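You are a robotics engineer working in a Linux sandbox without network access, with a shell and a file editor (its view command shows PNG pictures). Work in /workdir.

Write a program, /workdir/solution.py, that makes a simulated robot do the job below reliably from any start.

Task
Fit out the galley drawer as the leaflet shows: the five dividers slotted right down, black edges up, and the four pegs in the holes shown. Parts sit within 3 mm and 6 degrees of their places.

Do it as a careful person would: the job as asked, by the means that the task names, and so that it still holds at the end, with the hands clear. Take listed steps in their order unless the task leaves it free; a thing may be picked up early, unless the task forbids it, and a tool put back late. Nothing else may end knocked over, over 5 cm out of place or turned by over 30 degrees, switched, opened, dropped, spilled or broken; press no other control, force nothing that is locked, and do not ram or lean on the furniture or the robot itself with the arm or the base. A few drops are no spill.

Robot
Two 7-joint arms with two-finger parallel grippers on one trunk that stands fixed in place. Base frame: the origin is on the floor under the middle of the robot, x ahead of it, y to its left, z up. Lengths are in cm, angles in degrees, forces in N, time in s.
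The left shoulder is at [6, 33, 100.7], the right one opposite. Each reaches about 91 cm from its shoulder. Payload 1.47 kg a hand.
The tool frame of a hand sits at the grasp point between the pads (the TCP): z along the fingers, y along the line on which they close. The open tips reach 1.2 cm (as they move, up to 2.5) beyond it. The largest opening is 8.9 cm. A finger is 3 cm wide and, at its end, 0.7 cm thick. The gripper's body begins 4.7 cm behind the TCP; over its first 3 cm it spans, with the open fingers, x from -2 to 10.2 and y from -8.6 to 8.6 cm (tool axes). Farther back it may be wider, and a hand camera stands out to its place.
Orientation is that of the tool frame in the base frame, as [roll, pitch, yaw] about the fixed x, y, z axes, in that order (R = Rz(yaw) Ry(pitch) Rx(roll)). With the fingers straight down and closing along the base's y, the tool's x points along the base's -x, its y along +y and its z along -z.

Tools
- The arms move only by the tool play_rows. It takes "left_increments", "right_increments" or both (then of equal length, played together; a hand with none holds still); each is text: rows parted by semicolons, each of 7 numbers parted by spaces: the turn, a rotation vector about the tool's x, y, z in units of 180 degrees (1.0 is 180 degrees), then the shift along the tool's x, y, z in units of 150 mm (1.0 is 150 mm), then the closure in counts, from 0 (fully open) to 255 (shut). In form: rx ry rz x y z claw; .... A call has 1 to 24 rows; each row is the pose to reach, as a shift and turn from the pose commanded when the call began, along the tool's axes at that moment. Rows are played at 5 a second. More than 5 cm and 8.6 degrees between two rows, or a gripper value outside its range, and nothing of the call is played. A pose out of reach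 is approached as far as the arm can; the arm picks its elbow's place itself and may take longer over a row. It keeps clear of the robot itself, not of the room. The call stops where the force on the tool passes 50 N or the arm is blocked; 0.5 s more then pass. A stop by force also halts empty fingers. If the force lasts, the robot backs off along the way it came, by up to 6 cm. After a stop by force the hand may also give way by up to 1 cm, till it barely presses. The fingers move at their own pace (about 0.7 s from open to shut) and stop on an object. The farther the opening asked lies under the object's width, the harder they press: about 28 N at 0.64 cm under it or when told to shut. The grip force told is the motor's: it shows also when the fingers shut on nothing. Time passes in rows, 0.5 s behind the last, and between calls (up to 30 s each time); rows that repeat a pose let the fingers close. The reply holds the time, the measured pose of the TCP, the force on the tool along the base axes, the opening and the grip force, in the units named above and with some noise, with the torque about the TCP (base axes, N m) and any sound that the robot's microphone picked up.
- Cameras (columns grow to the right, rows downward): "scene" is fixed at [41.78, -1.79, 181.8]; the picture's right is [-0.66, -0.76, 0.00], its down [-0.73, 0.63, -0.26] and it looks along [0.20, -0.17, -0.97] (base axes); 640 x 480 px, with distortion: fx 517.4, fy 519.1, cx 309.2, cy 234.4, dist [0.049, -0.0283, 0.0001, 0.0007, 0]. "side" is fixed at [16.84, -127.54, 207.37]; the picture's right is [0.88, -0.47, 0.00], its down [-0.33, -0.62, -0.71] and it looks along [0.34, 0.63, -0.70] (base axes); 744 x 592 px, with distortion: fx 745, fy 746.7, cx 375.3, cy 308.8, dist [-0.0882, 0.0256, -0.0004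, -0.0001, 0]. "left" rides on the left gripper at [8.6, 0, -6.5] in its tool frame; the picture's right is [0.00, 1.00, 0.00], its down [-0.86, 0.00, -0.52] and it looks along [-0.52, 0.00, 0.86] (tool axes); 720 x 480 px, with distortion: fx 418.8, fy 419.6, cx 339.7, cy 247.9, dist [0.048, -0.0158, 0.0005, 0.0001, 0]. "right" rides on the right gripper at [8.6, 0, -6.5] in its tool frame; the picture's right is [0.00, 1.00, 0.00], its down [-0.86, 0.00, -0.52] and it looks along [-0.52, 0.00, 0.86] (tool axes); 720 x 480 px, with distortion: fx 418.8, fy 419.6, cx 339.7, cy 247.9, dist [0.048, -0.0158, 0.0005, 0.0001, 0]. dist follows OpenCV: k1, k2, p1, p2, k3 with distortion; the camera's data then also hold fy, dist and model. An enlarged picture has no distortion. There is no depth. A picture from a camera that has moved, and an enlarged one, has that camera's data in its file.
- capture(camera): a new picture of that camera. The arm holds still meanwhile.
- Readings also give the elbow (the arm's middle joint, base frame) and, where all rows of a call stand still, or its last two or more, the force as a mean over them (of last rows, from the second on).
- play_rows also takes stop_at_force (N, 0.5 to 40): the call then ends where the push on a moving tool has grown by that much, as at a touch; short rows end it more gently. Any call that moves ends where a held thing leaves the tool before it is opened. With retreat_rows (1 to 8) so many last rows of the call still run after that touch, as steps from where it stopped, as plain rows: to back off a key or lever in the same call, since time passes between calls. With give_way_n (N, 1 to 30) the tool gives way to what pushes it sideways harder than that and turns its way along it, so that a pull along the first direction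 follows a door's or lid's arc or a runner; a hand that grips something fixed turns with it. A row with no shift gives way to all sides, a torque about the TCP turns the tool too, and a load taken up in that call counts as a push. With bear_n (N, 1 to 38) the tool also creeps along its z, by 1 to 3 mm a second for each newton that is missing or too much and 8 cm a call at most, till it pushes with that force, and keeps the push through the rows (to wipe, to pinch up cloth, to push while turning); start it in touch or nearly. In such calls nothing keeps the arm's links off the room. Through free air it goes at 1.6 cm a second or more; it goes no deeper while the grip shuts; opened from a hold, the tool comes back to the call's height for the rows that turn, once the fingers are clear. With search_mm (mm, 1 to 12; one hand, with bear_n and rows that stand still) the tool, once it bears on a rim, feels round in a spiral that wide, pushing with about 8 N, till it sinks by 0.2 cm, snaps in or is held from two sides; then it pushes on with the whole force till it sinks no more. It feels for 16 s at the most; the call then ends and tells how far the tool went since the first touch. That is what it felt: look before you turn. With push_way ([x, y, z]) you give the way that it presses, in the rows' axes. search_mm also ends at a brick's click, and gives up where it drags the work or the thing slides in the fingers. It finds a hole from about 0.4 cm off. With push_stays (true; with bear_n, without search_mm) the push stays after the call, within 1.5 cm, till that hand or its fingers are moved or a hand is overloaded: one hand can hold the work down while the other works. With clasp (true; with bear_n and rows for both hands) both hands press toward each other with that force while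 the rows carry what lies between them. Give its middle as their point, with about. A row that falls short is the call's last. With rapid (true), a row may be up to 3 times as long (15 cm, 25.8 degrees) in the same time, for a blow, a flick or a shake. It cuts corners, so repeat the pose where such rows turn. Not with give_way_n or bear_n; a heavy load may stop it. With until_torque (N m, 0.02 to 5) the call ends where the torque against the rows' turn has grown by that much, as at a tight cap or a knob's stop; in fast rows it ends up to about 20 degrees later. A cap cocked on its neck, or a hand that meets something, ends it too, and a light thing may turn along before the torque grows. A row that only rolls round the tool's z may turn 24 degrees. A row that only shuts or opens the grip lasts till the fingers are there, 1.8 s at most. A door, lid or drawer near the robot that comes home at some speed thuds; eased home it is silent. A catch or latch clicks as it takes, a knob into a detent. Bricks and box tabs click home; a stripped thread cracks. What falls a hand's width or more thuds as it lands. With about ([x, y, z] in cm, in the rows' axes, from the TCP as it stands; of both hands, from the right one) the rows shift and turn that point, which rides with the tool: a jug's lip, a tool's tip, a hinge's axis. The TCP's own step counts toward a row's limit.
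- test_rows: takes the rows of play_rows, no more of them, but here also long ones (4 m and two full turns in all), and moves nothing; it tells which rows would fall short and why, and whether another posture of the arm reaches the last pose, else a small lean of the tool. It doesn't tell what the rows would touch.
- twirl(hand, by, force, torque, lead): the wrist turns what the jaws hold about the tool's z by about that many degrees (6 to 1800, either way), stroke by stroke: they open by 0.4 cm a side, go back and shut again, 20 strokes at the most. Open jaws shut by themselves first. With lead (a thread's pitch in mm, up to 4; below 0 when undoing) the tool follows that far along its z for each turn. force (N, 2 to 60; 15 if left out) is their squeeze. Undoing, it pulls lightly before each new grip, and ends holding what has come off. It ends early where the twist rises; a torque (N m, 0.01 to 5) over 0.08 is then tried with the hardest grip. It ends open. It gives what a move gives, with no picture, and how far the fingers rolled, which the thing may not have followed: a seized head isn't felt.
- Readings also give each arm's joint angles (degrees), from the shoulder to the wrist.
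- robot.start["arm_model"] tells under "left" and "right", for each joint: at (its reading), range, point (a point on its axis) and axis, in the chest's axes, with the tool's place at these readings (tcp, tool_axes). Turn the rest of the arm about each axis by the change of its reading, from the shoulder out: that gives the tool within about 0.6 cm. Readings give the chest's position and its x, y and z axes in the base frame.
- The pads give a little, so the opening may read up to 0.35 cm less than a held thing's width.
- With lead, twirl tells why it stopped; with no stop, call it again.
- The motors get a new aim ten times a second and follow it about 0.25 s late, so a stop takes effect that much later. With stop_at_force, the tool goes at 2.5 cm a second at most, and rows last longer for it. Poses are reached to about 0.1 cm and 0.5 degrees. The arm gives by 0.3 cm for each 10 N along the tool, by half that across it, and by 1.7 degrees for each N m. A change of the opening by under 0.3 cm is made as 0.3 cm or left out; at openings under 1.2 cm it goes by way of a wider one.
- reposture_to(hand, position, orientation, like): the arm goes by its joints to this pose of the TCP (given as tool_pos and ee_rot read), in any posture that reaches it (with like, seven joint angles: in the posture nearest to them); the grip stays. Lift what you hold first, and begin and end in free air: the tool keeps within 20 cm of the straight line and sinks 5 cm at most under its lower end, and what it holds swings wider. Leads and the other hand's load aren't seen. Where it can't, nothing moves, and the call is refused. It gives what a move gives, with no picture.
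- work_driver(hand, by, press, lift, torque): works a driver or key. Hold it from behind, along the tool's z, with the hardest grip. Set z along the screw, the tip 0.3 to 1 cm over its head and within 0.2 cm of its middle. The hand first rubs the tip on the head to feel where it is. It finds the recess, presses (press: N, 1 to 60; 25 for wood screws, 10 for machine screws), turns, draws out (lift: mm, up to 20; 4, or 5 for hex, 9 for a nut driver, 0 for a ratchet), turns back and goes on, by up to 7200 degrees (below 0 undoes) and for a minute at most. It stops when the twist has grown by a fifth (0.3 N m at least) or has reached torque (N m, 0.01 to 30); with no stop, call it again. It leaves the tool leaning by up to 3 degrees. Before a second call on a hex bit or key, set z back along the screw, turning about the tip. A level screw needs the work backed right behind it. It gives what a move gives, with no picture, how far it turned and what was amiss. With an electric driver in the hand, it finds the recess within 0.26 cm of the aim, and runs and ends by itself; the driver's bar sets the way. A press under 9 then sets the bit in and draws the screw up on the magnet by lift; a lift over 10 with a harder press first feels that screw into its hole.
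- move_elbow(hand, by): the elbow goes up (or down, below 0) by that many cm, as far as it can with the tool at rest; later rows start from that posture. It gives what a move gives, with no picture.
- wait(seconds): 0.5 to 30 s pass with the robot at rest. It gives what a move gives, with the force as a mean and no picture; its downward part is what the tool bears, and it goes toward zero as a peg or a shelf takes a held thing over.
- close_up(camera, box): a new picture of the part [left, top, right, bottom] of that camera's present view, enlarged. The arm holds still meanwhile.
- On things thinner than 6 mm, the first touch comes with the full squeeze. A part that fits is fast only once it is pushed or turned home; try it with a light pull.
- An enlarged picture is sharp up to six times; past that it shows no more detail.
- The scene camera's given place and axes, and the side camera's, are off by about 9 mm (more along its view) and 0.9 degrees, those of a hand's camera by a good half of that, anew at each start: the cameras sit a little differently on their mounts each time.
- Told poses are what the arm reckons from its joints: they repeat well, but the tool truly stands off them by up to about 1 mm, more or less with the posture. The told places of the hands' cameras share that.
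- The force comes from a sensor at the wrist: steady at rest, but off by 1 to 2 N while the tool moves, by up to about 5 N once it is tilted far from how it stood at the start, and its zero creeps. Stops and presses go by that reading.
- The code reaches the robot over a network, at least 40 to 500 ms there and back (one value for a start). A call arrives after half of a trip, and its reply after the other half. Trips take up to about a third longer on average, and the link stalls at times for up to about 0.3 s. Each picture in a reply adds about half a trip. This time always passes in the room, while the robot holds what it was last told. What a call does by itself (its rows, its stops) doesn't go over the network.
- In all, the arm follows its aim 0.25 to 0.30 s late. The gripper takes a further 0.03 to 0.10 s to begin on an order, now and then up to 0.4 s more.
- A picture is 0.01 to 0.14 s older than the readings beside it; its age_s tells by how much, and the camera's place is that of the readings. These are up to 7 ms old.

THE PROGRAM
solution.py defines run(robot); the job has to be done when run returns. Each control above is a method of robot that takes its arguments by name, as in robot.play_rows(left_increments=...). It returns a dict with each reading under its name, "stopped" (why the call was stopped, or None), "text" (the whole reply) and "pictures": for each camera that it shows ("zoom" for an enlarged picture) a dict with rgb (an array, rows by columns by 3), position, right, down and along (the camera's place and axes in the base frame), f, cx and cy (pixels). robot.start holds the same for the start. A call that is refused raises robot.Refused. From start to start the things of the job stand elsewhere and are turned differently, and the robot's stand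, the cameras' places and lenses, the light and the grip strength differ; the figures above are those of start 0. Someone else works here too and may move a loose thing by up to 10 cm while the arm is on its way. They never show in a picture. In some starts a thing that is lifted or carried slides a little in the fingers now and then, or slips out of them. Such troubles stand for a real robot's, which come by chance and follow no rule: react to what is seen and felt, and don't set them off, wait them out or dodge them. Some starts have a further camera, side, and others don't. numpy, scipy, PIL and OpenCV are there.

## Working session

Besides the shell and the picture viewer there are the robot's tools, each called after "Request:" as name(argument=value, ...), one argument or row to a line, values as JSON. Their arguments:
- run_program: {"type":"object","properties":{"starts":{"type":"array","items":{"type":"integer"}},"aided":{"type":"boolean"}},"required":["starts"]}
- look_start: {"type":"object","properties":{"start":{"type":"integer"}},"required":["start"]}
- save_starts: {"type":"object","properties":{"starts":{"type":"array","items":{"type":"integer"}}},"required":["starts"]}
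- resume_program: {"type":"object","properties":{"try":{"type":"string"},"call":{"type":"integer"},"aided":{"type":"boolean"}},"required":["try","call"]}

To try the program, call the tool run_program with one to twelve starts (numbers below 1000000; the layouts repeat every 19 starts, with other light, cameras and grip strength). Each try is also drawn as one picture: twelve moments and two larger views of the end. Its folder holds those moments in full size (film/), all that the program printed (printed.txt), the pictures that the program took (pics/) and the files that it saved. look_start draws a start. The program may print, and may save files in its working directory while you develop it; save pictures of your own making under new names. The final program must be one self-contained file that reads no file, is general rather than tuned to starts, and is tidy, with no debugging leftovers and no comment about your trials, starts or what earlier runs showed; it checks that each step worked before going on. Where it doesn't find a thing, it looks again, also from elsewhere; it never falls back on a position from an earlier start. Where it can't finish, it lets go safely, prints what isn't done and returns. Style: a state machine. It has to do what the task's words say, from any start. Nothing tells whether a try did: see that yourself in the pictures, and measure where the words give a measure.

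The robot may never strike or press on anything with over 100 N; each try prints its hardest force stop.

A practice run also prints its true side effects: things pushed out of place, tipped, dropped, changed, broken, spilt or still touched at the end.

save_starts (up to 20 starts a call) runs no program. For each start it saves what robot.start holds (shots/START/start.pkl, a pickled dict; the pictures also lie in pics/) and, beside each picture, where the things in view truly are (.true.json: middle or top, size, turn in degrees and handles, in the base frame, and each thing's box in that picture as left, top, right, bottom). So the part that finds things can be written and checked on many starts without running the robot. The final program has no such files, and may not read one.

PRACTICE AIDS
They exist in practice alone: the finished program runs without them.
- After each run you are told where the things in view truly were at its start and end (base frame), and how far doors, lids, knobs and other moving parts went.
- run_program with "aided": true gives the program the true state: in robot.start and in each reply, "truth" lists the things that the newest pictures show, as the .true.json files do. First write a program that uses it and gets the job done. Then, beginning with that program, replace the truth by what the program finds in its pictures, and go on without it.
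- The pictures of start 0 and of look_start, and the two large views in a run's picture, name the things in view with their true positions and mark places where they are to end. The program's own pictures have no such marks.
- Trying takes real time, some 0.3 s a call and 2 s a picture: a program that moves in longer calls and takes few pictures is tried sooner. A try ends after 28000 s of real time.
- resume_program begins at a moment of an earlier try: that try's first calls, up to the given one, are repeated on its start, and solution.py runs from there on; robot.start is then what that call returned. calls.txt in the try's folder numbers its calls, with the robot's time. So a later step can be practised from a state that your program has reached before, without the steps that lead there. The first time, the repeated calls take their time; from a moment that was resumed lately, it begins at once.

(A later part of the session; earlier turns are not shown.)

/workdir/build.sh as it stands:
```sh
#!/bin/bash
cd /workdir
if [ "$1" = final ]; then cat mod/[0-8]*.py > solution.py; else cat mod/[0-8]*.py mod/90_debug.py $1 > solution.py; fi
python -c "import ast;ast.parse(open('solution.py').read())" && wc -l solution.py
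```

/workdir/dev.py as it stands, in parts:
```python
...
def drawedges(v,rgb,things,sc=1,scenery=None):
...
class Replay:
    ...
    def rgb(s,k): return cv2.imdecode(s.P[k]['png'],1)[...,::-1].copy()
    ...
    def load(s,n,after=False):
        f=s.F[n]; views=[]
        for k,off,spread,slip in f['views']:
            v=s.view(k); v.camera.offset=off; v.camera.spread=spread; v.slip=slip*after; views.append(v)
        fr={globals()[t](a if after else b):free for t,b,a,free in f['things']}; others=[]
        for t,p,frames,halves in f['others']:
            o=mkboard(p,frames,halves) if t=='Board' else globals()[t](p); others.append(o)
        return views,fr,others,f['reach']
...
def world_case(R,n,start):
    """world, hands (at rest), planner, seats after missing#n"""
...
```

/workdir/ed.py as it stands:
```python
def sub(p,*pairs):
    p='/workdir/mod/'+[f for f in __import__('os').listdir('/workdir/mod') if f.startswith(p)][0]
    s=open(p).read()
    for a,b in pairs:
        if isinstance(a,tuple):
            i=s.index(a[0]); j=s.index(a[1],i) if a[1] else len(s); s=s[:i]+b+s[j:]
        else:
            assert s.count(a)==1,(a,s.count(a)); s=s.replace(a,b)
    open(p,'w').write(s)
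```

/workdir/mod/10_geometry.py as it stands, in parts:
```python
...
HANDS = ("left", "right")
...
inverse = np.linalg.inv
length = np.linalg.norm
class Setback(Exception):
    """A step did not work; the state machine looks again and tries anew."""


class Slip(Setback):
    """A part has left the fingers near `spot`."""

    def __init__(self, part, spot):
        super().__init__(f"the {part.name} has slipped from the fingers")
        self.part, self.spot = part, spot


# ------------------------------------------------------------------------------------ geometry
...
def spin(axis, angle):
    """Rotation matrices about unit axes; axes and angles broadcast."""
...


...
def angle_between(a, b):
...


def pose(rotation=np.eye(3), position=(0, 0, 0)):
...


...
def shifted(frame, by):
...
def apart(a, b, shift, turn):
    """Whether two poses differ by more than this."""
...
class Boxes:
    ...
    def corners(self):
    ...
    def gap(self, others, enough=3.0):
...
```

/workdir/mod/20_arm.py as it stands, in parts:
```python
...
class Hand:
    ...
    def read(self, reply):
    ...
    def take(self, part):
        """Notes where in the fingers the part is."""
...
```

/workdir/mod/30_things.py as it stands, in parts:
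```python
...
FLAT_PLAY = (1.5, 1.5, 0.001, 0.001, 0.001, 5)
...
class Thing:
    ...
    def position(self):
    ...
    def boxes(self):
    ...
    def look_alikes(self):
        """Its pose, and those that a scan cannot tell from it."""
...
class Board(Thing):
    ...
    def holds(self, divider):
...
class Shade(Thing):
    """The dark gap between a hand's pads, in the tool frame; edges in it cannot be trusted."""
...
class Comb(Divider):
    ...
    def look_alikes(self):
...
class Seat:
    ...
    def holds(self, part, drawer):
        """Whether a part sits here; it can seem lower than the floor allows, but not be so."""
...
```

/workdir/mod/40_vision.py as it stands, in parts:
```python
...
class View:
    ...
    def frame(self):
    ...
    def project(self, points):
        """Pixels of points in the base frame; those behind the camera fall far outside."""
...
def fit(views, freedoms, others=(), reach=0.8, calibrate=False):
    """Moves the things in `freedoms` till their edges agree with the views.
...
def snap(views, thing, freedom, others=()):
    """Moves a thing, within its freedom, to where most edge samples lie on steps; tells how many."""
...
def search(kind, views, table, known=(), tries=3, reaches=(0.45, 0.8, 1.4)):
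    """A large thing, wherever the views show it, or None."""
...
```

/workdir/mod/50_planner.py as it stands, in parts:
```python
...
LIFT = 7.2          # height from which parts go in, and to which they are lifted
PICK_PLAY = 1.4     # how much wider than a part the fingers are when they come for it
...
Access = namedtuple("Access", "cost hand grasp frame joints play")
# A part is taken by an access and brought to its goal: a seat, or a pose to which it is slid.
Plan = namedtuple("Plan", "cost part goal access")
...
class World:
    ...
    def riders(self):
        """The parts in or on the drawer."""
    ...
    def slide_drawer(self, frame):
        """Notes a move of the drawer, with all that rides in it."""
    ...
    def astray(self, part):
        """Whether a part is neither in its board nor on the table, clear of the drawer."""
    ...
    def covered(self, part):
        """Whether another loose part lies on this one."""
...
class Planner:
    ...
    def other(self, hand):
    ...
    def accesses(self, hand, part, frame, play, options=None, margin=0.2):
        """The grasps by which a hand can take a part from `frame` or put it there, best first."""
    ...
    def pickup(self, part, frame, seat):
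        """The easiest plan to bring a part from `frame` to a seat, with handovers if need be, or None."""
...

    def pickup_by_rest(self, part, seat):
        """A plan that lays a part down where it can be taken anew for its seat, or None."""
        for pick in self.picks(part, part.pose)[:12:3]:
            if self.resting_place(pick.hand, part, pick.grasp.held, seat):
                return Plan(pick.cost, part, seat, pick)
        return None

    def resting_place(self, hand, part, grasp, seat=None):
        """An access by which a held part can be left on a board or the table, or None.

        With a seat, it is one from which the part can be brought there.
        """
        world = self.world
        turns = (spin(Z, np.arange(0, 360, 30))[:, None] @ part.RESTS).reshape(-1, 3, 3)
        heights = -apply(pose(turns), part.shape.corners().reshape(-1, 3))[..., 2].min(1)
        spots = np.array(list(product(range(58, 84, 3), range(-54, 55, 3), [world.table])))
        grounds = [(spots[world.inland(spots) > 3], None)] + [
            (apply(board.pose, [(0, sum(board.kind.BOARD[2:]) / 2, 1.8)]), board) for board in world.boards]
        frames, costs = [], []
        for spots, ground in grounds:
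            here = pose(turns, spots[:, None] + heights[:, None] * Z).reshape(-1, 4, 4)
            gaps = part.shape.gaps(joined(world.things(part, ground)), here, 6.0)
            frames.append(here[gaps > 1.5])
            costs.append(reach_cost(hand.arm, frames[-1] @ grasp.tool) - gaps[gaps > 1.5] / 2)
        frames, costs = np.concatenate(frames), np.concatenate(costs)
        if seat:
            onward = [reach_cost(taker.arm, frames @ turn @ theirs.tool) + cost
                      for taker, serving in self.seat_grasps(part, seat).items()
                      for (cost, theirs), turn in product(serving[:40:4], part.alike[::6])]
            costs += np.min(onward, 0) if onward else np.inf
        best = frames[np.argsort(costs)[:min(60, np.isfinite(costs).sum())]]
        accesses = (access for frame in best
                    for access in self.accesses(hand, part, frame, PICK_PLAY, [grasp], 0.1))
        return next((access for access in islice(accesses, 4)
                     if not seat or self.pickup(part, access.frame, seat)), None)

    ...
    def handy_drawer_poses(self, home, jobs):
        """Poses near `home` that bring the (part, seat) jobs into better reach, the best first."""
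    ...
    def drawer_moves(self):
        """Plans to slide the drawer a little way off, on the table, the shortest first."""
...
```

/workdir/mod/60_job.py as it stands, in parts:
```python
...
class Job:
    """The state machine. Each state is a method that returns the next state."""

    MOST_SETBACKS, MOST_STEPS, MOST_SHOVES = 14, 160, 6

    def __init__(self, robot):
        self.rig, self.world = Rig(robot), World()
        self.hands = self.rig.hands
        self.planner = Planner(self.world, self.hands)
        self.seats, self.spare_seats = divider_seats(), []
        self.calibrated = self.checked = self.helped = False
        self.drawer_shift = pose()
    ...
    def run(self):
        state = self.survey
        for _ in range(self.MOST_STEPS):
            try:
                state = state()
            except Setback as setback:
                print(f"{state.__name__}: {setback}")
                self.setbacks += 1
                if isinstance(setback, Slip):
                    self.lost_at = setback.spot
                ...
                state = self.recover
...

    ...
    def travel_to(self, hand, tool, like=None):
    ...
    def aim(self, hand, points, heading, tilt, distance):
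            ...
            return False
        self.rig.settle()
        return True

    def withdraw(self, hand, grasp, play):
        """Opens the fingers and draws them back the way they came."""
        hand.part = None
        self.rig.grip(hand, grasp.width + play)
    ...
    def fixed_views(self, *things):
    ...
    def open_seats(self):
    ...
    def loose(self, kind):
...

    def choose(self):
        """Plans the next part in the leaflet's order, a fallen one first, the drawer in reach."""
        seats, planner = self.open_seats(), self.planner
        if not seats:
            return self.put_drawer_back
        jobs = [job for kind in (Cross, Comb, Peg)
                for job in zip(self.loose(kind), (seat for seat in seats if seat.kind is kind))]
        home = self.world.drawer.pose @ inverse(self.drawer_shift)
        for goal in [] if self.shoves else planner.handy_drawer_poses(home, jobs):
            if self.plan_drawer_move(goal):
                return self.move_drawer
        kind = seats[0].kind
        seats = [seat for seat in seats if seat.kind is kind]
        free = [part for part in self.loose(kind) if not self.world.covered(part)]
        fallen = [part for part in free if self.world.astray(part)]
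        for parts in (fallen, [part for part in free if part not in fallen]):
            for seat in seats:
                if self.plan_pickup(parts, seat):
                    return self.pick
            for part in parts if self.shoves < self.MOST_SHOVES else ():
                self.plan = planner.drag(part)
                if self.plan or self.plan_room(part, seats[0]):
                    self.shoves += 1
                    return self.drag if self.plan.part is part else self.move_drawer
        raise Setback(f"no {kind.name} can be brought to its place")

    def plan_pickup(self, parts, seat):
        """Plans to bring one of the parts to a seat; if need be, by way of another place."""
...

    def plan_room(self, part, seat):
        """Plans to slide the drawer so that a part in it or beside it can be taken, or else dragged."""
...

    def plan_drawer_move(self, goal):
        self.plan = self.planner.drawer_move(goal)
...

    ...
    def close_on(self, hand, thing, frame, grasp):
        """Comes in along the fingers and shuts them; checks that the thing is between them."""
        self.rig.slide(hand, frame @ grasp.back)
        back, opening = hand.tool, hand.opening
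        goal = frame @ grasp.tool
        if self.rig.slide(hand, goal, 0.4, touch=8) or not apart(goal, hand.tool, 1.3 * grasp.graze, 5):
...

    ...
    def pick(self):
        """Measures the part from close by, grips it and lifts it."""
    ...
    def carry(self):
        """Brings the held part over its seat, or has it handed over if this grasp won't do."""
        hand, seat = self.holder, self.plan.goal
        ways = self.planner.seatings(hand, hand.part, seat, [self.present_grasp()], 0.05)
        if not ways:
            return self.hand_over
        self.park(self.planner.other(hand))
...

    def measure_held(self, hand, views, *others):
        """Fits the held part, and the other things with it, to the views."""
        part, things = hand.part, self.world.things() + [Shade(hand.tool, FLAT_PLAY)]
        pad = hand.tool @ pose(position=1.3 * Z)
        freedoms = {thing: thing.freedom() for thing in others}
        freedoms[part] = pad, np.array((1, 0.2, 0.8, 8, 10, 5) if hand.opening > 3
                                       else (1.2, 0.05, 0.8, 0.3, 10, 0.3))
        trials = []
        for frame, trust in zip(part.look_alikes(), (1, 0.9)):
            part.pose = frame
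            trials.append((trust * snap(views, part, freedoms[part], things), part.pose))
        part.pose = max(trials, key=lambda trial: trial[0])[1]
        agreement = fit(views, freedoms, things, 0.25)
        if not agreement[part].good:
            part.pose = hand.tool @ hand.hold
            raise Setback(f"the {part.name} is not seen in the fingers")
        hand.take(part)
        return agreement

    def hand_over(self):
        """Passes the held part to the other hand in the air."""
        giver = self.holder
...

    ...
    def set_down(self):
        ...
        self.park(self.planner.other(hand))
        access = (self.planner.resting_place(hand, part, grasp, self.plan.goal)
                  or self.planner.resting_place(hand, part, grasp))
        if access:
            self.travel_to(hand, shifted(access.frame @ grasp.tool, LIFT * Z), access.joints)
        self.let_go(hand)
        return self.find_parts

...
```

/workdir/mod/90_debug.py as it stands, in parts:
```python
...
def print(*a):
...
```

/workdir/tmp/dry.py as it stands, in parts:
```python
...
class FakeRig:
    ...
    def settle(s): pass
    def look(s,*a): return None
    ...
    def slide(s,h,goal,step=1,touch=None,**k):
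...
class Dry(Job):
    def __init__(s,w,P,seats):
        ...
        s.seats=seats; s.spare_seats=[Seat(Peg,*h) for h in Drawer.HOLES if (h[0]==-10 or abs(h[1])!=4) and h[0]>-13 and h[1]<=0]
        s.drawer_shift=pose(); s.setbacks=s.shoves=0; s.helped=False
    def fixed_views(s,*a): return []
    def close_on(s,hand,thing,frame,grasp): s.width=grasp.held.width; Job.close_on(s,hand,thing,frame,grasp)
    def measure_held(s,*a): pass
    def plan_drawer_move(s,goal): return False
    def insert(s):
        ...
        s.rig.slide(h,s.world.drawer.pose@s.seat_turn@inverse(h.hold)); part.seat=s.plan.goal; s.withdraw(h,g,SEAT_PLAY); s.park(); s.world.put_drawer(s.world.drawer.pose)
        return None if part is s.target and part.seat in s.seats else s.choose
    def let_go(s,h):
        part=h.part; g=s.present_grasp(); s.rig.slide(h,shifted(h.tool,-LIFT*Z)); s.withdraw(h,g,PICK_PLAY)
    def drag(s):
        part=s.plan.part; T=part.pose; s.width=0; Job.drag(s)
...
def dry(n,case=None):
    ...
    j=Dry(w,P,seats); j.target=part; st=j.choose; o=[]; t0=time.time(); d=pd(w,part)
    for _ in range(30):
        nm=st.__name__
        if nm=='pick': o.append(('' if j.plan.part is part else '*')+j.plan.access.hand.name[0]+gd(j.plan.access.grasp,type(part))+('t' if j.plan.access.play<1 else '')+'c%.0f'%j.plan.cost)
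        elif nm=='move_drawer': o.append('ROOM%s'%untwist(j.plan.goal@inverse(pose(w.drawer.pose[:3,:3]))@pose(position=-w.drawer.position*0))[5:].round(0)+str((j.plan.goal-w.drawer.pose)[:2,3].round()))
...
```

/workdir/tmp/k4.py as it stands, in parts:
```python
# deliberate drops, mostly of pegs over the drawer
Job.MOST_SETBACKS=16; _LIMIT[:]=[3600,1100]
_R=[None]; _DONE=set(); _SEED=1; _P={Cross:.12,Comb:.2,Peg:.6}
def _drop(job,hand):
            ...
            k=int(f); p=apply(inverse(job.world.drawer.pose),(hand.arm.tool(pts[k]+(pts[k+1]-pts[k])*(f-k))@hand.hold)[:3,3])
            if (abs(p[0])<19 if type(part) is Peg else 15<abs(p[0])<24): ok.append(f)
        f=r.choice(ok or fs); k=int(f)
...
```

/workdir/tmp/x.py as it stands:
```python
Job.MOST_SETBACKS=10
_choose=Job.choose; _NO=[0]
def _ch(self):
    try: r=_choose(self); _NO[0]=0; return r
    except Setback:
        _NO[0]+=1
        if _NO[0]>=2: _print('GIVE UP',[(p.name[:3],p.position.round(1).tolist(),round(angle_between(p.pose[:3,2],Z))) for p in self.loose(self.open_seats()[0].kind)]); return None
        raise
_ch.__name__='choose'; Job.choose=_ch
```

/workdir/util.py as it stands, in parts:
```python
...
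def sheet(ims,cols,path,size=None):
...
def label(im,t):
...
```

```bash
cd /workdir; G='STATE (pick|hand_over|set_down|move|drag|carry)|missing|!!|SLIP|STOP|SOUND' ./st 20 40 700 1600 | cut -c1-200; echo; awk '$1>=930 && $1<=1055' runs/020_start40/log.txt | grep -v repose | sed 's/  */ /g; s/\[ /[/g; s/ \]/]/g' | cut -c1-170
```

```text
 710.6 STATE carry
 763.2 STATE pick left peg at (-13.5, 4) cost 3.7 tool [-0.81 0. 3.55] [0.57 -0. -0.82] W2.0+1.4 [60.6 -30.2 77.4] t0
 787.1 STATE carry
 792.5 SLIP in reposture_to ('left', array([68.8, 24.4, 88.6]), array([0.03, -0.57, -0.82])) ('right', array([35., -43., 101.]), array([0.17, -0. , -0.99]))
 792.5 !! carry: the peg has slipped from the fingers
 795.3 STOP play_rows stopped in row 1 (left hand): the held thing left the tool; the commanded pose is now the measured one
 885.2 missing#45 9s v116-130 peg[66.2 22.6 76.4] t90 683/712/13 peg[88.4 -25.2 74.9] t91 264/353/5
 885.2 STATE pick left peg at (-13.5, 4) cost 15.8 tool [-1.96 0. 2.4] [1. -0. -0.] W2.0+1.4 GRAZE [66.2 22.6 76.4] t90
 923.6 STATE carry
 923.6 STATE hand_over
 958.7 STATE carry
 958.7 STATE hand_over
 982.1 STOP play_rows stopped in row 13 (left hand): the arm was blocked (forearm on something outside); the commanded pose is now the measured one
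 984.0 STOP play_rows stopped in row 5 (left hand): the arm was blocked (forearm on something outside); the commanded pose is now the measured one
 985.8 !! hand_over: the left hand did not get hold of the peg
 987.1 STATE carry
 987.1 STATE hand_over
1013.2 !! hand_over: the peg is not seen in the fingers
1018.1 STATE carry
1018.1 STATE hand_over
1031.4 !! hand_over: the peg is not seen in the fingers
1035.9 STATE set_down
1048.8 STOP play_rows stopped in row 4 (right hand): the force on the tool changed by as much as was asked; the commanded pose now lies on the row's line, as far along as the tool got
1052.5 STOP play_rows stopped in row 6 (right hand): the force on the tool changed by as much as was asked; the commanded pose now lies on the row's line, as far along as the tool got
1052.5 !! set_down: the hand caught on something as it drew back
1149.7 missing#54 33s v150-164 peg[88.5 -25.2 74.9] t91 551/694/11 peg[58.9 -5.4 76.4] t90 411/445/13
1149.7 STATE pick right peg at (-13.5, 4) cost 3.9 tool [-1.08 0. 3.31] [0.77 -0. -0.64] W2.0+1.4 [72.3 -33.2 77.2] t0
1201.6 STATE carry
1252.3 STATE pick right peg at (-6.5, 4) cost 2.2 tool [-0.81 0. 3.55] [0.57 -0. -0.82] W2.0+1.4 [75.4 -25.5 78.] t0
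1301.0 STATE carry
1353.7 STATE pick right peg at (-13.5, -4) cost 10.0 tool [-2.16 0. -2.31] [0.71 -0. 0.71] W2.0+1.4 GRAZE [88.5 -25.2 74.9] t91
1404.3 STATE carry
1404.3 STATE hand_over
1441.0 STATE carry
1470.5 STOP play_rows stopped in row 8 (left hand): the force on the tool changed by as much as was asked; the commanded pose now lies on the row's line, as far along as the tool got
1500.0 !! choose: no peg can be brought to its place
1554.2 missing#81 2s v218-222 peg[59.6 -4.7 76.5] t88 66/79/3
1589.5 !! Not done: peg at (-6.5, -4)

 938.1 fit#47 [134, 135, 136, 137] peg 167/218/4 d=[-0.05 -0.04 -0.01 0.14 -0.15 -0.12]
 942.2 slide right True to [59.71 -16.75 94.99] err [0.04 -0.05 -0.01] rot 0.21 F [0.6 -0.6 0.4] w 3.44 slack 22.7
 946.8 slide right True to [60.97 -10.44 92.22] err [0.01 0.02 0.] rot 0.31 F [0.8 -0.5 0.2] w 3.44 slack 21.8
 948.4 grip right 0 -> 1.96 [0.4 -0.7 0.]
 949.8 grip left 3.4 -> 3.44 [0.8 2. 0.3]
 953.5 slide left True to [56.44 -0.59 91.21] err [-0.01 0.04 -0.02] rot 0.00 F [1. 2.1 0.6] w 3.44 slack 28.6
 958.7 STATE carry
 958.7 STATE hand_over
 960.1 grip left 3.4 -> 3.44 [0.7 1.7 0.3]
 975.7 fit#48 [138, 139, 140, 141] peg 135/198/4 d=[-0.06 0.05 0.1 0.04 0.02 -0.15]
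 982.1 STOP play_rows stopped in row 13 (left hand): the arm was blocked (forearm on something outside); the commanded pose is now the measured one
 982.1 slide left False to [62.09 -1.96 89.54] err [0.56 15.88 2.81] rot 136.35 F [1.4 2.3 0.8] w 3.44 slack 2.5
 984.0 STOP play_rows stopped in row 5 (left hand): the arm was blocked (forearm on something outside); the commanded pose is now the measured one
 984.0 slide left False to [62.09 4.99 90.42] err [1.16 9.39 3.57] rot 133.09 F [1.6 1.7 0.4] w 3.44 slack 1.2
 985.8 slide left True to [62.65 13.92 92.35] err [-0.09 0. -0.1] rot 0.25 F [2.9 1.7 4.5] w 3.44 slack 2.5
 985.8 !! hand_over: the left hand did not get hold of the peg
 985.8 STATE recover
 987.1 slide left True to [62.56 13.92 92.91] err [0.04 0.09 -0.02] rot 0.10 F [1.7 2.9 0.3] w 3.44 slack 2.7
 987.1 STATE carry
 987.1 STATE hand_over
 995.6 grip left 3.4 -> 3.44 [0.3 1.9 0.7]
1013.2 fit#49 [142, 143, 144, 145] peg 54/149/1 d=[-0.02 -0.12 -0.05 -0.11 -0.33 1.64]
1013.2 !! hand_over: the peg is not seen in the fingers
1013.2 STATE recover
1018.1 slide left True to [63.23 1.81 92.91] err [-0.04 -0.12 0.08] rot 0.00 F [0.8 1.4 0.4] w 3.44 slack 10.4
1018.1 STATE carry
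1018.1 STATE hand_over
1023.8 grip left 3.4 -> 3.44 [0.3 1.4 0.2]
1031.4 fit#50 [146, 147, 148, 149] peg 51/168/0 d=[0.03 0.02 -0.02 -0.34 -0.29 1.12]
1031.4 !! hand_over: the peg is not seen in the fingers
1031.4 STATE recover
1035.9 slide left True to [63.2 1.79 92.91] err [-0.02 -0.01 -0.] rot 0.10 F [0.9 1.3 0.2] w 3.44 slack 10.5
1035.9 STATE set_down
1048.8 STOP play_rows stopped in row 4 (right hand): the force on the tool changed by as much as was asked; the commanded pose now lies on the row's line, as far along as
1048.8 slide right False to [62.07 -11.66 74.58] err [0.01 -0.04 8.01] rot 0.14 F [1.3 0.1 0.7] w 1.96 slack 15.9
1050.2 grip right 3.4 -> 3.16 [-0.8 1.3 9.7]
1052.5 STOP play_rows stopped in row 6 (right hand): the force on the tool changed by as much as was asked; the commanded pose now lies on the row's line, as far along as
1052.5 slide right False to [60.89 -18.25 81.98] err [0.88 4.97 1.33] rot 1.39 F [-0.5 -2.1 3.9] w 3.28 slack 15.9
1052.5 !! set_down: the hand caught on something as it drew back
1052.5 STATE recover
```

```bash
cd /workdir && cat > tmp/v3.py <<'E'
exec(open('/workdir/dev.py').read())
R=Replay(20,40); ims=[]
for n in (47,48,49):
    views,fr,others,reach=R.load(n,True); peg=[t for t in fr if type(t) is Peg][0]
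    tool=fr[peg][0]@pose(position=-1.3*Z); h=inverse(tool)@peg.pose; print(n,'hold',h[:3,3],h[:3,2])
    for v in views:
        im=drawedges(v,R.rgb(v.index),[peg],2); u=v.project(peg.position[None])[0]*2; r=int(2*v.focal[0]*6.5/length(v.frame[:3,3]-peg.position))
        im=cv2.copyMakeBorder(im,1000,1000,1000,1000,0)[1000+int(u[1])-r:1000+int(u[1])+r,1000+int(u[0])-r:1000+int(u[0])+r]
        ims.append(label(cv2.resize(im,(280,280),interpolation=cv2.INTER_AREA),'%d %s'%(n,v.camera.name)))
sheet(ims,4,'/workdir/tmp/a.png')
E
python tmp/v3.py 2>&1 | tail; awk '$1>=958 && $1<=1050' runs/020_start40/log.txt | grep -E "repose|STATE" | sed 's/  */ /g; s/\[ /[/g; s/ \]/]/g' | cut -c1-100
```

```text
Traceback (most recent call last):
  File "/workdir/tmp/v3.py", line 4, in <module>
    views,fr,others,reach=R.load(n,True); peg=[t for t in fr if type(t) is Peg][0]
                          ~~~~~~^^^^^^^^
  File "<string>", line 61, in load
  File "/workdir/mod/30_things.py", line 51, in __init__
    self.pose, self.play = frame, play or self.stances[0].play
                                          ~~~~~~~~~~~~^^^
IndexError: tuple index out of range
 958.7 repose left True [35. 43. 101.] dq 0 w 3.44
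 958.7 repose left True [35. 43. 101.] dq 0 w 3.44
 958.7 STATE carry
 958.7 STATE hand_over
 962.0 repose right True [60. -11. 97.] dq 1 w 1.96
 964.0 repose right True [71. -22. 89.] dq 1 w 1.96
 965.9 repose right True [82. -22. 93.] dq 0 w 1.96
 965.9 repose right True [82. -22. 93.] dq 0 w 1.96
 968.0 repose right True [81. -8. 97.] dq 1 w 1.96
 970.1 repose right True [62. 5. 91.] dq 1 w 1.96
 970.1 repose right True [62. 5. 91.] dq 1 w 1.96
 970.1 repose right True [62. 5. 91.] dq 1 w 1.96
 972.2 repose left True [47. 30. 97.] dq 2 w 3.44
 974.2 repose left True [62. 19. 92.] dq 1 w 3.44
 974.2 repose left True [62. 19. 92.] dq 1 w 3.44
 985.8 STATE recover
 987.1 STATE carry
 987.1 STATE hand_over
 990.0 repose left True [48. 18. 109.] dq 1 w 3.44
 992.5 repose left True [26. 40. 119.] dq 1 w 3.44
 992.5 repose left True [26. 40. 119.] dq 1 w 3.44
 994.5 repose left True [35. 43. 101.] dq 1 w 3.44
 998.5 repose right True [88. -44. 97.] dq 1 w 1.96
1001.8 repose right True [65. -75. 94.] dq 1 w 1.96
1001.8 repose right True [65. -75. 94.] dq 1 w 1.96
1004.7 repose right True [66. -38. 82.] dq 1 w 1.96
1006.7 repose right True [62. -12. 90.] dq 2 w 1.96
1006.7 repose right True [62. -12. 90.] dq 2 w 1.96
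1009.6 repose left True [51. 24. 98.] dq 0 w 3.44
1011.7 repose left True [63. 2. 93.] dq 2 w 3.44
1011.7 repose left True [63. 2. 93.] dq 2 w 3.44
1013.2 STATE recover
1018.1 STATE carry
1018.1 STATE hand_over
1020.5 repose left True [51. 24. 98.] dq 1 w 3.44
1022.7 repose left True [35. 43. 101.] dq 0 w 3.44
1022.7 repose left True [35. 43. 101.] dq 0 w 3.44
1025.0 repose right True [62. -12. 90.] dq 2 w 1.96
1027.7 repose left True [51. 24. 98.] dq 2 w 3.44
1030.0 repose left True [63. 2. 93.] dq 2 w 3.44
1030.0 repose left True [63. 2. 93.] dq 2 w 3.44
1031.4 STATE recover
1035.9 STATE set_down
1038.8 repose left True [51. 24. 98.] dq 1 w 3.44
1040.8 repose left True [35. 43. 101.] dq 0 w 3.44
1040.8 repose left True [35. 43. 101.] dq 0 w 3.44
```

```bash
cd /workdir && sed -i "s/o=mkboard(p,frames,halves) if t=='Board' else globals()\[t\](p); others.append(o)/o=mkboard(p,frames,halves) if t=='Board' else globals()[t](p,FLAT_PLAY if t=='Shade' else None); others.append(o)/" dev.py && python tmp/v3.py 2>&1 | tail
```

```text
47 hold [ 2.46 -0.03  1.94] [-1.   -0.   -0.02]
48 hold [0.69 0.   3.63] [-0.34  0.   -0.94]
49 hold [ 1.5  -0.04  2.16] [-0.57  0.   -0.82]
```

View /workdir/tmp/a.png

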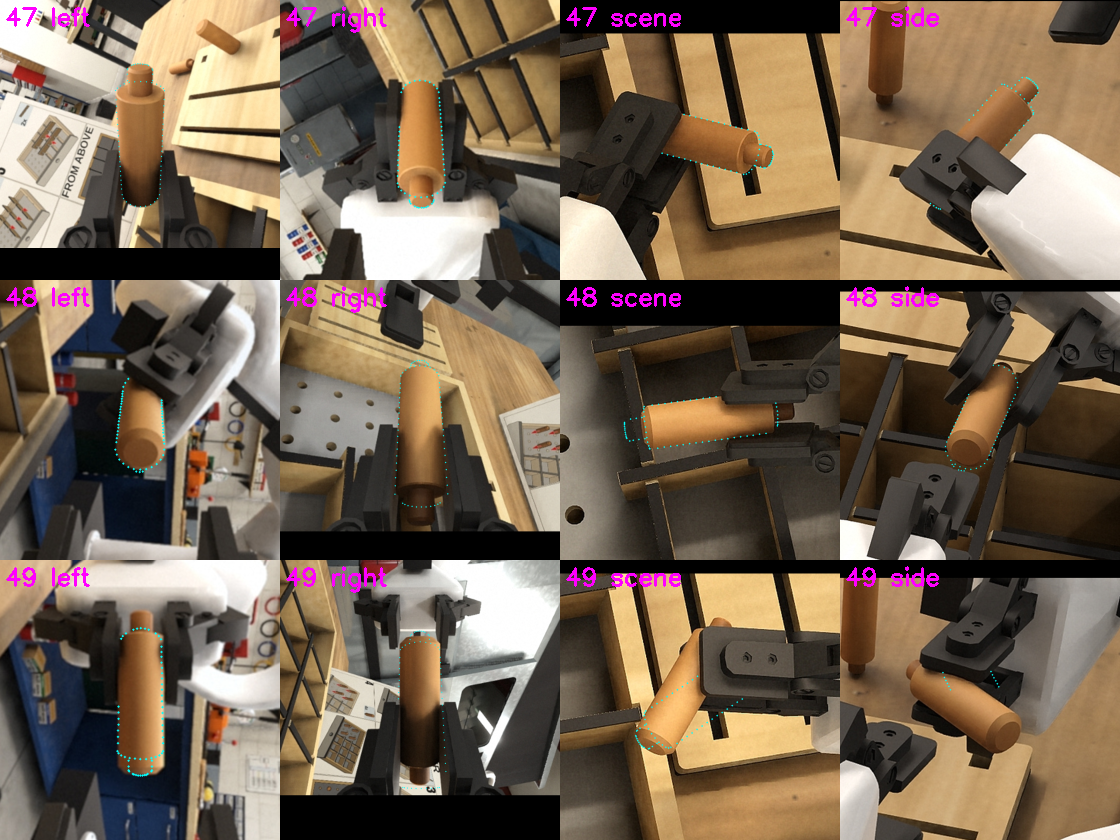

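```bash
cd /workdir && cat > tmp/e1.py <<'E'
from ed import sub
sub('60',(('''    def measure_held(self''','''    def hand_over(self'''),
'''    def measure_held(self, hand, views, *others):
        """Fits the held part, and the other things with it, to the views."""
        part, things = hand.part, self.world.things() + [Shade(hand.tool, FLAT_PLAY)]
        pad = hand.tool @ pose(position=1.3 * Z)
        freedom = pad, np.array((1, 0.2, 0.8, 8, 10, 5) if hand.opening > 3 else (1.2, 0.05, 0.8, 0.3, 10, 0.3))
        frames, best = part.look_alikes(), (0, 0, part.pose)
        for turn in (0, 30, -30, 60, -60):
            for frame, trust in zip(frames, (1, 0.85)):
                part.pose = pad @ pose(spin(Y, turn)) @ inverse(pad) @ frame
                snap(views, part, freedom, things)
                seen = fit(views, {part: freedom}, things, 0.25)[part]
                best = max(best, (trust * seen.worth, seen.share, part.pose), key=lambda trial: trial[0])
            if best[1] > 0.65:
                break
        part.pose = best[2]
        if not fit(views, {part: freedom, **{thing: thing.freedom() for thing in others}}, things, 0.25)[part].good:
            part.pose = hand.tool @ hand.hold
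            raise Setback(f"the {part.name} is not seen in the fingers")
        hand.take(part)

'''),
('''        self.rig.settle()
        self.measure_held(giver, [self.rig.look(name) for name in HANDS] + self.fixed_views(part))
''','''        self.rig.settle()
        hold = giver.hold
        self.measure_held(giver, [self.rig.look(name) for name in HANDS] + self.fixed_views(part))
        if apart(hold, giver.hold, 0.8, 8):
            return self.carry
'''),
('''        self.rig.slide(hand, frame @ grasp.back)
        back, opening = hand.tool, hand.opening
''','''        if apart(hand.tool, frame @ grasp.back, 4, 20) or not self.rig.slide(hand, frame @ grasp.back):
            raise Setback(f"the {hand.name} hand is not in line with the {thing.name}")
        back, opening = hand.tool, hand.opening
'''),
('''        access = (self.planner.resting_place(hand, part, grasp, self.plan.goal)
                  or self.planner.resting_place(hand, part, grasp))
        if access:
            self.travel_to(hand, shifted(access.frame @ grasp.tool, LIFT * Z), access.joints)
''','''        for seat, fall in ((self.plan.goal, 0), (self.plan.goal, 1.2), (None, 1.2), (None, 3)):
            access = self.planner.resting_place(hand, part, grasp, seat, fall)
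            if access:
                self.travel_to(hand, shifted(access.frame @ grasp.tool, LIFT * Z), access.joints)
                break
'''))
sub('50',('''    def resting_place(self, hand, part, grasp, seat=None):
        """An access by which a held part can be left on a board or the table, or None.
''','''    def resting_place(self, hand, part, grasp, seat, fall=0):
        """An access by which a held part can be left `fall` over a board or the table, or None.
'''),
('''                    for access in self.accesses(hand, part, frame, PICK_PLAY, [grasp], 0.1))
''','''                    for access in self.accesses(hand, part, shifted(frame, fall * Z), PICK_PLAY, [grasp], 0.1))
'''),
('self.pickup(part, access.frame, seat)), None)','self.pickup(part, shifted(access.frame, -fall * Z), seat)), None)'))
E
PYTHONPATH=. python tmp/e1.py && cat > tmp/v7.py <<'E'
exec(open('/workdir/dev.py').read())
import time
from types import SimpleNamespace as NS
def redo(R,n,flip=False,turn=0):
    views,fr,others,reach=R.load(n,True); part=[t for t in fr if isinstance(t,Part)][0]; pad,tol=fr[part]; tool=pad@pose(position=-1.3*Z)
    for v in views: v.slip=np.zeros(6)
    others=[o for o in others if type(o) is not Shade]; logged=part.pose; ref=[t for t in fr if t is not part]
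    if flip: part.pose=part.pose@(pose(spin(Y,180),Z) if type(part) is Peg else pose(spin(Z,180)))
    part.pose=pad@pose(spin(Y,turn))@inverse(pad)@part.pose
    hand=NS(part=part,tool=tool,opening=5 if tol[1]>.1 else 1,hold=inverse(tool)@part.pose,take=lambda p:None)
    job=NS(world=NS(things=lambda:others+ref+[part]))
    try: Job.measure_held(job,hand,views,*ref)
    except Setback: return None
    return length(part.position-logged[:3,3]),angle_between(part.pose[:3,2 if type(part) is Peg else 0],logged[:3,2 if type(part) is Peg else 0]),(inverse(tool)@part.pose)[:3,2]
if __name__=='__main__':
    R=Replay(20,40)
    for n,flip in ((47,0),(47,1),(48,0),(48,1),(49,0),(50,0)): t=time.time(); print(n,flip,redo(R,n,flip),'%.1fs'%(time.time()-t))
    bad=0;N=0
    for d in sorted(glob.glob('/workdir/runs/020_start*'))+sorted(glob.glob('/workdir/runs/019_start*')):
        run=int(d.split('/')[-1][:3]); st=int(d.split('start')[-1]); R=Replay(run,st)
        ns=[n for n,f in enumerate(R.F) if 'things' in f and any(abs(t[3][1][4]-10)<1e-6 and t[3][1][2]==.8 and (t[0]=='Comb' or t[0]=='Peg' and t[2][2,2]<.98) for t in f['things'])]
        for n in ns[::2]:
            for flip in (0,1):
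                r=redo(R,n,flip); N+=1
                if r is None or r[0]>.3 or r[1]>4: print(run,st,n,[t[0] for t in R.F[n]['things']],flip,r)
    print(N)
E
OMP_NUM_THREADS=1 OPENBLAS_NUM_THREADS=1 python tmp/v7.py
```

```text
47 0 (np.float64(0.03657789049571086), np.float64(0.050783163691055004), array([-1.  , -0.  , -0.02])) 0.6s
47 1 (np.float64(0.038980135021808825), np.float64(0.042295252815594674), array([-1.  , -0.  , -0.02])) 0.6s
48 0 (np.float64(0.7900427767829362), np.float64(179.85409644362468), array([ 0.34, -0.  ,  0.94])) 0.6s
48 1 (np.float64(0.7890042841477253), np.float64(179.87022135572747), array([ 0.34, -0.  ,  0.94])) 0.6s
49 0 (np.float64(0.9760019661901471), np.float64(156.002913162633), array([ 0.86, -0.01,  0.51])) 0.6s
50 0 (np.float64(1.2712493723658367), np.float64(144.97751731673006), array([ 0.86, -0.  ,  0.52])) 0.9s
20 40 49 ['Peg'] 0 (np.float64(0.9760019661901471), np.float64(156.002913162633), array([ 0.86, -0.01,  0.51]))
20 40 49 ['Peg'] 1 (np.float64(0.9756264883417182), np.float64(155.99979990291092), array([ 0.86, -0.01,  0.51]))
19 24 57 ['Drawer', 'Peg'] 0 (np.float64(0.3853659190158053), np.float64(9.236401841153699), array([ 0.03, -0.  , -1.  ]))
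19 24 57 ['Drawer', 'Peg'] 1 (np.float64(0.23509028156180628), np.float64(5.398245038402306), array([ 0.09, -0.01, -1.  ]))
19 35 42 ['Comb'] 1 (np.float64(0.021327237221252005), np.float64(179.94307114498073), array([ 0.94, -0.  , -0.33]))
88
```

```bash
cd /workdir && cat > tmp/e1.py <<'E'
from ed import sub
sub('60',('zip(frames, (1, 0.85))','zip(frames, (1, 0.9))'))
sub('50',('''        """Whether the straight move of the joints is clear, with what the hand holds."""''',
'''        """Whether the straight move of the joints is clear, and keeps a held part over the table."""'''),
('''        path, edge = tools[:, :3, 3], 58 if hand.part else 28
        if path[:, 0].min() < min(path[[0, -1], 0].min() - 1, edge):
            return False
''','''        path = tools[:, :3, 3]
        inside = overhang(path, hand.part)
        if (inside > np.maximum(inside[[0, -1]].max(0) + 1, 0)).any():
            return False
'''.replace('inside','beyond')),
('''                    and (not hand.part or hand.arm.tool(joints)[0, 3] > 55))''','''                    and (not hand.part or overhang(hand.arm.tool(joints)[:3, 3], True).max() < 3))'''),
('''class World:
''','''def overhang(points, loaded):
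    """How far points are beyond a hand's working space: towards the robot, and to the side."""
    near, side = (58, 50) if loaded else (28, 80)
    return np.stack([near - points[..., 0], abs(points[..., 1]) - side], -1)


class World:
'''))
E
PYTHONPATH=. python tmp/e1.py && cat > tmp/v8.py <<'E'
import re,glob,numpy as np
for run in ('018','019','020'):
  for f in sorted(glob.glob('/workdir/runs/%s_start*/log.txt'%run)):
    out=[]
    for l in open(f):
        m=re.search(r'repose (\w+) \w+ \[(.*?)\] dq \S+ w (\S+)',l)
        if m:
            p=np.array(m[2].split(),float); w=float(m[3])
            if abs(p[1])>(55 if abs(w-1.96)<.03 or w<.7 and w>.3 else 72): out.append((l.split()[0],*p.tolist(),w))
    if out: print(f[14:26],sorted(set(out))[:4])
E
python tmp/v8.py; OMP_NUM_THREADS=1 python - <<'E'
__name__='x'; exec(open('/workdir/tmp/v7.py').read())
R=Replay(20,40)
for n,flip in ((48,0),(48,1)): print(redo(R,n,flip))
R=Replay(19,35); print(redo(R,42,1),redo(R,42,0))
E
```

```text
020_start40/ [('1001.8', 65.0, -75.0, 94.0, 1.96)]
(np.float64(0.7900427767829362), np.float64(179.85409644362468), array([ 0.34, -0.  ,  0.94]))
(np.float64(0.7890042841477253), np.float64(179.87022135572747), array([ 0.34, -0.  ,  0.94]))
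(np.float64(0.007215824276150385), np.float64(0.09090777962360311), array([ 0.94, -0.  , -0.34])) (np.float64(0.013712728969151577), np.float64(0.09840755259020445), array([ 0.94, -0.  , -0.34]))
```

```bash
cd /workdir && sed -i 's/    def measure_held(s,\*a): pass/    def measure_held(s,*a): pass/' tmp/dry.py && sed -i 's/"FAIL|JUMP|UNREACH|Err|DRAG|SET_"/"FAIL|JUMP|UNREACH|Err|DRAG|SET_|ROOM"/' tmp/rd && timeout 570 bash tmp/rd | cut -c1-190; cat tmp/k3.py
```

```text
31 5 comb drawer [71.7 0.8 81.] t90 ax[0.5 -0.9 0.] | rL5c12 H ok JUMP57 m7 2s
34 5 comb table [71.9 -10.3 76.1] t88 ax[1. -0.1 0.] | DRAG[-0.1 -1.4] rL5c12 H ok m9 3s
62 10 comb table [72.4 -21.1 76.1] t39 ax[1. 0. 0.] | DRAG[12. 0.6] rS2tc24 H H ok m15 3s
2 0 cros table [72. 8.7 76.5] t16 ax[1. -0. -0.] | DRAG[0. 3.] lS2c6 ok m6 5s
5 0 cros table [73.3 10.5 75.8] t51 ax[1. -0.1 0.] | DRAG[-12. 1.] lS1c6 ok m7 9s
15 2 cros table [65.3 34.2 76.] t99 ax[1. 0.1 -0.] | DRAG[2.3 -2.] lL5tc11 H ok m9 8s
45 7 cros table [71. 36.6 75.9] t48 ax[0.9 -0.5 -0.] | DRAG[-1.4 -2.6] lS2c6 ok m6 4s
50 8 cros table [75.1 31.3 77.9] t41 ax[1. 0. -0.] | DRAG[2.1 2.2] lS1c5 ok m6 4s
63 10 cros table [68.9 20.9 76.1] t90 ax[1. -0. 0.] | DRAG[2.1 2.1] lL5c11 H ok m9 6s
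66 11 cros table [69.9 26.7 76.1] t90 ax[1. -0. -0.] | DRAG[-9. 0.1] lL5c7 H ok m8 7s
67 11 cros table [71.4 19.7 75.9] t133 ax[1. 0. 0.] | DRAG[0.1 -3.] lS2c12 H ok m10 6s
79 13 cros table [71.9 37.8 76.1] t90 ax[0.9 -0.3 -0.] | DRAG[2.7 1.3] lL5tc8 H ok m11 9s
99 16 cros table [74.5 12.2 76.1] t38 ax[1. 0.1 0.] | DRAG[3. 0.2] lS3c22 H H ok m15 6s
30 5 peg drawer [68.5 -2.3 77.8] t58 ax[-0.6 0.6 0.5] | *rUc2 ok *rUc3 ok FAIL no peg can be brought to its place m9 145s
double 8 single 67 of 114
# deliberate drops
Job.MOST_SETBACKS=16
_R=[None]; _DONE=set(); _SEED=1; _P={Cross:.45,Comb:.5,Peg:.35}
def _drop(job,hand,phase):
    r=_R[0]; rig=job.rig; part=hand.part; v=np.zeros(3)
    if phase==0:
        c=pose(position=part.position); ax=part.pose[:3,0]
        rig.slide(hand,shifted(c@pose(spin(ax,r.uniform(-25,25)))@inverse(c)@hand.tool,np.r_[r.normal(size=2)*.8,-r.uniform(0,1.5)]),0.5)
    else:
        ways=job.planner.seatings(hand,part,job.plan.goal,[job.present_grasp()],0.1)
        if ways:
            job.park(job.planner.other(hand))
            T=shifted(ways[0].frame@ways[0].grasp.tool,LIFT*Z); q=job.planner.posture(hand,T,job.world.obstacles(part),ways[0].joints)
            route=job.planner.route(hand,q); v=unit((T-hand.tool)[:3,3]*(1,1,0))*r.uniform(0,2)
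            pts=[hand.joints]+route; f=r.uniform(0,1)*len(route); k=int(f)
            rig.repose_by(hand,*route[:k],pts[k]+(pts[k+1]-pts[k])*(f-k))
    w=hand.opening; hand.claw=int(255*(1-(w+0.5)/FULL_OPENING)); _log('DROP',part.name,phase,part.position)
    rig.play(hand,[np.r_[hand.tool[:3,:3].T@v*k,0,0,0] for k in (1,2,3)]); rig.settle(); rig.grip(hand,0); rig.grip(hand,0)
    hand.part=None; raise Slip(part,part.position)
_carry=Job.carry
def _c(self):
    if _R[0] is None: _R[0]=np.random.default_rng(int(abs(self.world.leaflet.position[1])*1e4)+_SEED)
    hand=self.holder; r=_R[0]; n=len(self.open_seats())
    if n not in _DONE:
        _DONE.add(n)
        if r.random()<_P[type(hand.part)] and not self.world.astray(hand.part)*0: _drop(self,hand,int(r.random()<.65))
    return _carry(self)
_c.__name__='carry'; Job.carry=_c
_choose=Job.choose; _NO=[0]
def _ch(self):
    try: r=_choose(self); _NO[0]=0; return r
    except Setback:
        _NO[0]+=1
        if _NO[0]>=2: _print('GIVE UP',[(p.name[:3],p.position.round(1).tolist(),round(angle_between(p.pose[:3,2],Z))) for p in self.loose(self.open_seats()[0].kind)]); return None
        raise
_ch.__name__='choose'; Job.choose=_ch
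```

```bash
cd /workdir && cat > tmp/e1.py <<'E'
from ed import sub
sub('60',(('''    def choose(self):''','''    def plan_pickup(self'''),
'''    def choose(self):
        """Plans the next part in the leaflet's order, a fallen one first, the drawer in reach."""
        world, seats = self.world, self.open_seats()
        if not seats:
            return self.put_drawer_back
        jobs = [job for kind in (Cross, Comb, Peg)
                for job in zip(self.loose(kind), (seat for seat in seats if seat.kind is kind))]
        home = world.drawer.pose @ inverse(self.drawer_shift)
        for goal in [] if self.shoves else self.planner.handy_drawer_poses(home, jobs):
            if self.plan_drawer_move(goal):
                return self.move_drawer
        kind = next((type(part) for part in world.riders() if not part.seat), seats[0].kind)
        seats = [seat for seat in seats if seat.kind is kind]
        free = [part for part in self.loose(kind) if not world.covered(part)]
        fallen = [part for part in free if world.astray(part)]
        for parts in (fallen, [part for part in free if part not in fallen]):
            if any(self.plan_pickup(parts, seat) for seat in seats):
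                return self.pick
            if self.shoves < self.MOST_SHOVES and any(self.plan_shove(part, seats[0]) for part in parts):
                self.shoves += 1
                return self.move_drawer if self.plan.part is world.drawer else self.drag
            if any(map(self.plan_clearing, parts)):
                return self.pick
        raise Setback(f"no {kind.name} can be brought to its place")

'''),
(('''    def plan_room(self''','''    def plan_drawer_move(self'''),
'''    def plan_shove(self, part, seat):
        """Plans to drag a part, or to slide the drawer so that it can be taken or else dragged."""
        world, start = self.world, self.world.drawer.pose
        self.plan = self.planner.drag(part)
        if not self.plan and part.boxes().gap(world.drawer.boxes(), 9) < 8:
            for dragging, move in product((False, True), self.planner.drawer_moves()):
                world.slide_drawer(move.goal)
                helps = self.planner.drag(part) if dragging else self.plan_pickup([part], seat)
                world.slide_drawer(start)
                if helps:
                    self.plan, self.lost_at = move, part.position
                    break
        return self.plan is not None

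    def plan_clearing(self, part):
        """Plans to take out again a part that hems a loose one in; the combs lock the crosses."""
        gaps = {other: other.boxes().gap(part.boxes(), 9) for other in self.world.parts if other.seat}
        near = {type(other) for other in gaps if gaps[other] < 3.2}
        for kind in (Peg, Comb, Cross):
            others = [other for other in sorted(gaps, key=gaps.get) if type(other) is kind
                      and (gaps[other] < 3.2 or kind is Comb and Cross in near)]
            if others:
                self.plan = next(filter(None, (self.planner.pickup_by_rest(other) for other in others)), None)
                return self.plan is not None
        return False

'''),
('''        hand, seat = self.holder, self.plan.goal
        ways =''','''        hand, seat = self.holder, self.plan.goal
        if not seat:
            return self.set_down
        ways ='''))
sub('50',('''    def pickup_by_rest(self, part, seat):
        """A plan that lays a part down where it can be taken anew for its seat, or None."""''',
'''    def pickup_by_rest(self, part, seat=None):
        """A plan that lays a part down, if need be where it can be taken anew for a seat; or None."""'''),
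('''            if self.resting_place(pick.hand, part, pick.grasp.held, seat):''','''            if self.resting_place(pick.hand, part, pick.grasp.held, seat, 0 if seat else 1.2):'''),
('def resting_place(self, hand, part, grasp, seat, fall=0):','def resting_place(self, hand, part, grasp, seat, fall):'),
('''# A part is taken by an access and brought to its goal: a seat, or a pose to which it is slid.''','''# A part is taken by an access and brought to its goal: a seat, a pose to which it is slid, or none.'''))
E
PYTHONPATH=. python tmp/e1.py && python - <<'E'
s=open('/workdir/tmp/dry.py').read()
s=s.replace("        return None if part is s.target and part.seat in s.seats else s.choose","        return None if s.target.seat in s.seats and not s.loose(Cross)+s.loose(Comb) or type(s.target) is not Peg and s.target.seat else s.choose")
s=s.replace("s.rig.slide(h,shifted(h.tool,-LIFT*Z)); s.withdraw","s.rig.slide(h,shifted(h.tool,-LIFT*Z)); s.withdraw")
s=s.replace("for _ in range(30):","for _ in range(70):")
s=s.replace("o.append(('' if j.plan.part is part else '*')","o.append(('' if j.plan.part is part else '*'+j.plan.part.name[:3])")
s=s.replace("        s.drawer_shift=pose();","        s.lost_at=None; s.drawer_shift=pose();")
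s=s.replace("s.withdraw(h,g,PICK_PLAY)\n","s.withdraw(h,g,PICK_PLAY); low=part.boxes().corners()[...,2].min()-s.world.table; part.pose=shifted(part.pose,-(low if low<1.5 else low-1.8)*Z); s.rig.notes.append('rest%s t%.0f'%(part.position.round(1),angle_between(part.pose[:3,2],Z)))\n")
open('/workdir/tmp/dry.py','w').write(s)
E
cat > tmp/v6.py <<'E'
__name__='x'; exec(open('/workdir/tmp/dry.py').read())
if sys.argv[1]=='0':
  for st,n in ((40,54),(40,81)):
    R=Replay(20,st); w,hands,pl,seats=world_case(R,n,st)
    p=[p for p in w.parts if not p.seat and p in w.riders()][0]
    dry(st,(w,pl,p,seats[0]))
else: dry(30)
E
export OMP_NUM_THREADS=1 OPENBLAS_NUM_THREADS=1; (timeout 560 python tmp/v6.py 0 & timeout 560 python tmp/v6.py 1; wait)
```

```text
30 5 peg drawer [68.5 -2.3 77.8] t58 ax[-0.6  0.6  0.5] | *comlL1c3 SET_DOWN lL2tc7 ok *comlL1c3 ok rest[74.7 39.2 78.3] t0 m12 58s
40  peg drawer [58.9 -5.4 76.4] t90 ax[0.8 0.6 0. ] | *comlL1c2 SET_DOWN *comlL1c3 SET_DOWN *crorL1c1 SET_DOWN lL2c17 H H ok *crorL1c1 ok *comlL1c3 ok *comlL1c3 ok rest[67.1 42.6 78.2] t0 rest[73.  30.  76.4] t0 rest[ 72.1 -18.5  78.2] t0 m32 249s
40  peg drawer [59.6 -4.7 76.5] t88 ax[-0.8 -0.6  0. ] | *comlL1c2 SET_DOWN *comlL1c3 SET_DOWN *crorL1c1 SET_DOWN rL2c9 H ok *crorL1c1 ok *comlL1c3 ok *comlL1c3 ok rest[67.1 42.6 78.2] t0 rest[73.  30.  76.4] t0 rest[ 72.1 -18.5  78.2] t0 m32 246s
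```

```bash
cd /workdir && cat > tmp/e1.py <<'E'
from ed import sub
sub('60',('''            if any(map(self.plan_clearing, parts)):''','''            if kind is Peg and any(self.plan_clearing(part) for part in parts if part in world.riders()):'''),
('''                self.setbacks += 1
                if isinstance(setback, Slip):''','''                self.setbacks += setback.weight
                if isinstance(setback, Slip):'''),
('''        raise Setback(f"no {kind.name} can be brought to its place")''','''        raise DeadEnd(f"no {kind.name} can be brought to its place")'''),
('MOST_SHOVES = 14, 160, 6','MOST_SHOVES = 20, 200, 6'))
sub('10',('''looks again and tries anew."""

''','''looks again and tries anew."""

    weight = 1


class DeadEnd(Setback):
    """No plan was found; another look seldom changes that."""

    weight = 5

'''))
s=open('tmp/k4.py').read()
s=s.replace("Job.MOST_SETBACKS=16; _LIMIT[:]=[3600,1100]","_LIMIT[:]=[5000,2000]").replace("_P={Cross:.12,Comb:.2,Peg:.6}","_P={Cross:0,Comb:0,Peg:.45}")
s=s.replace("if (abs(p[0])<19 if type(part) is Peg else 15<abs(p[0])<24): ok.append(f)","if -3<p[0]<15 and abs(p[1])<10: ok.append(f)").replace("r.uniform(0,1.5)","r.uniform(0.3,2.5)")
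open('tmp/k5.py','w').write(s)
s=open('tmp/x.py').read().replace("Job.MOST_SETBACKS=10","_LIMIT[:]=[4500,1800]"); open('tmp/x.py','w').write(s)
for f in ('k3','k4'):
    s=open('tmp/%s.py'%f).read().replace("Job.MOST_SETBACKS=16; _LIMIT[:]=[3600,1100]","_LIMIT[:]=[5000,2000]").replace("Job.MOST_SETBACKS=16","_LIMIT[:]=[5000,2000]"); open('tmp/%s.py'%f,'w').write(s)
E
PYTHONPATH=. python tmp/e1.py && ./build.sh tmp/k5.py
```

```text
2590 solution.py
```

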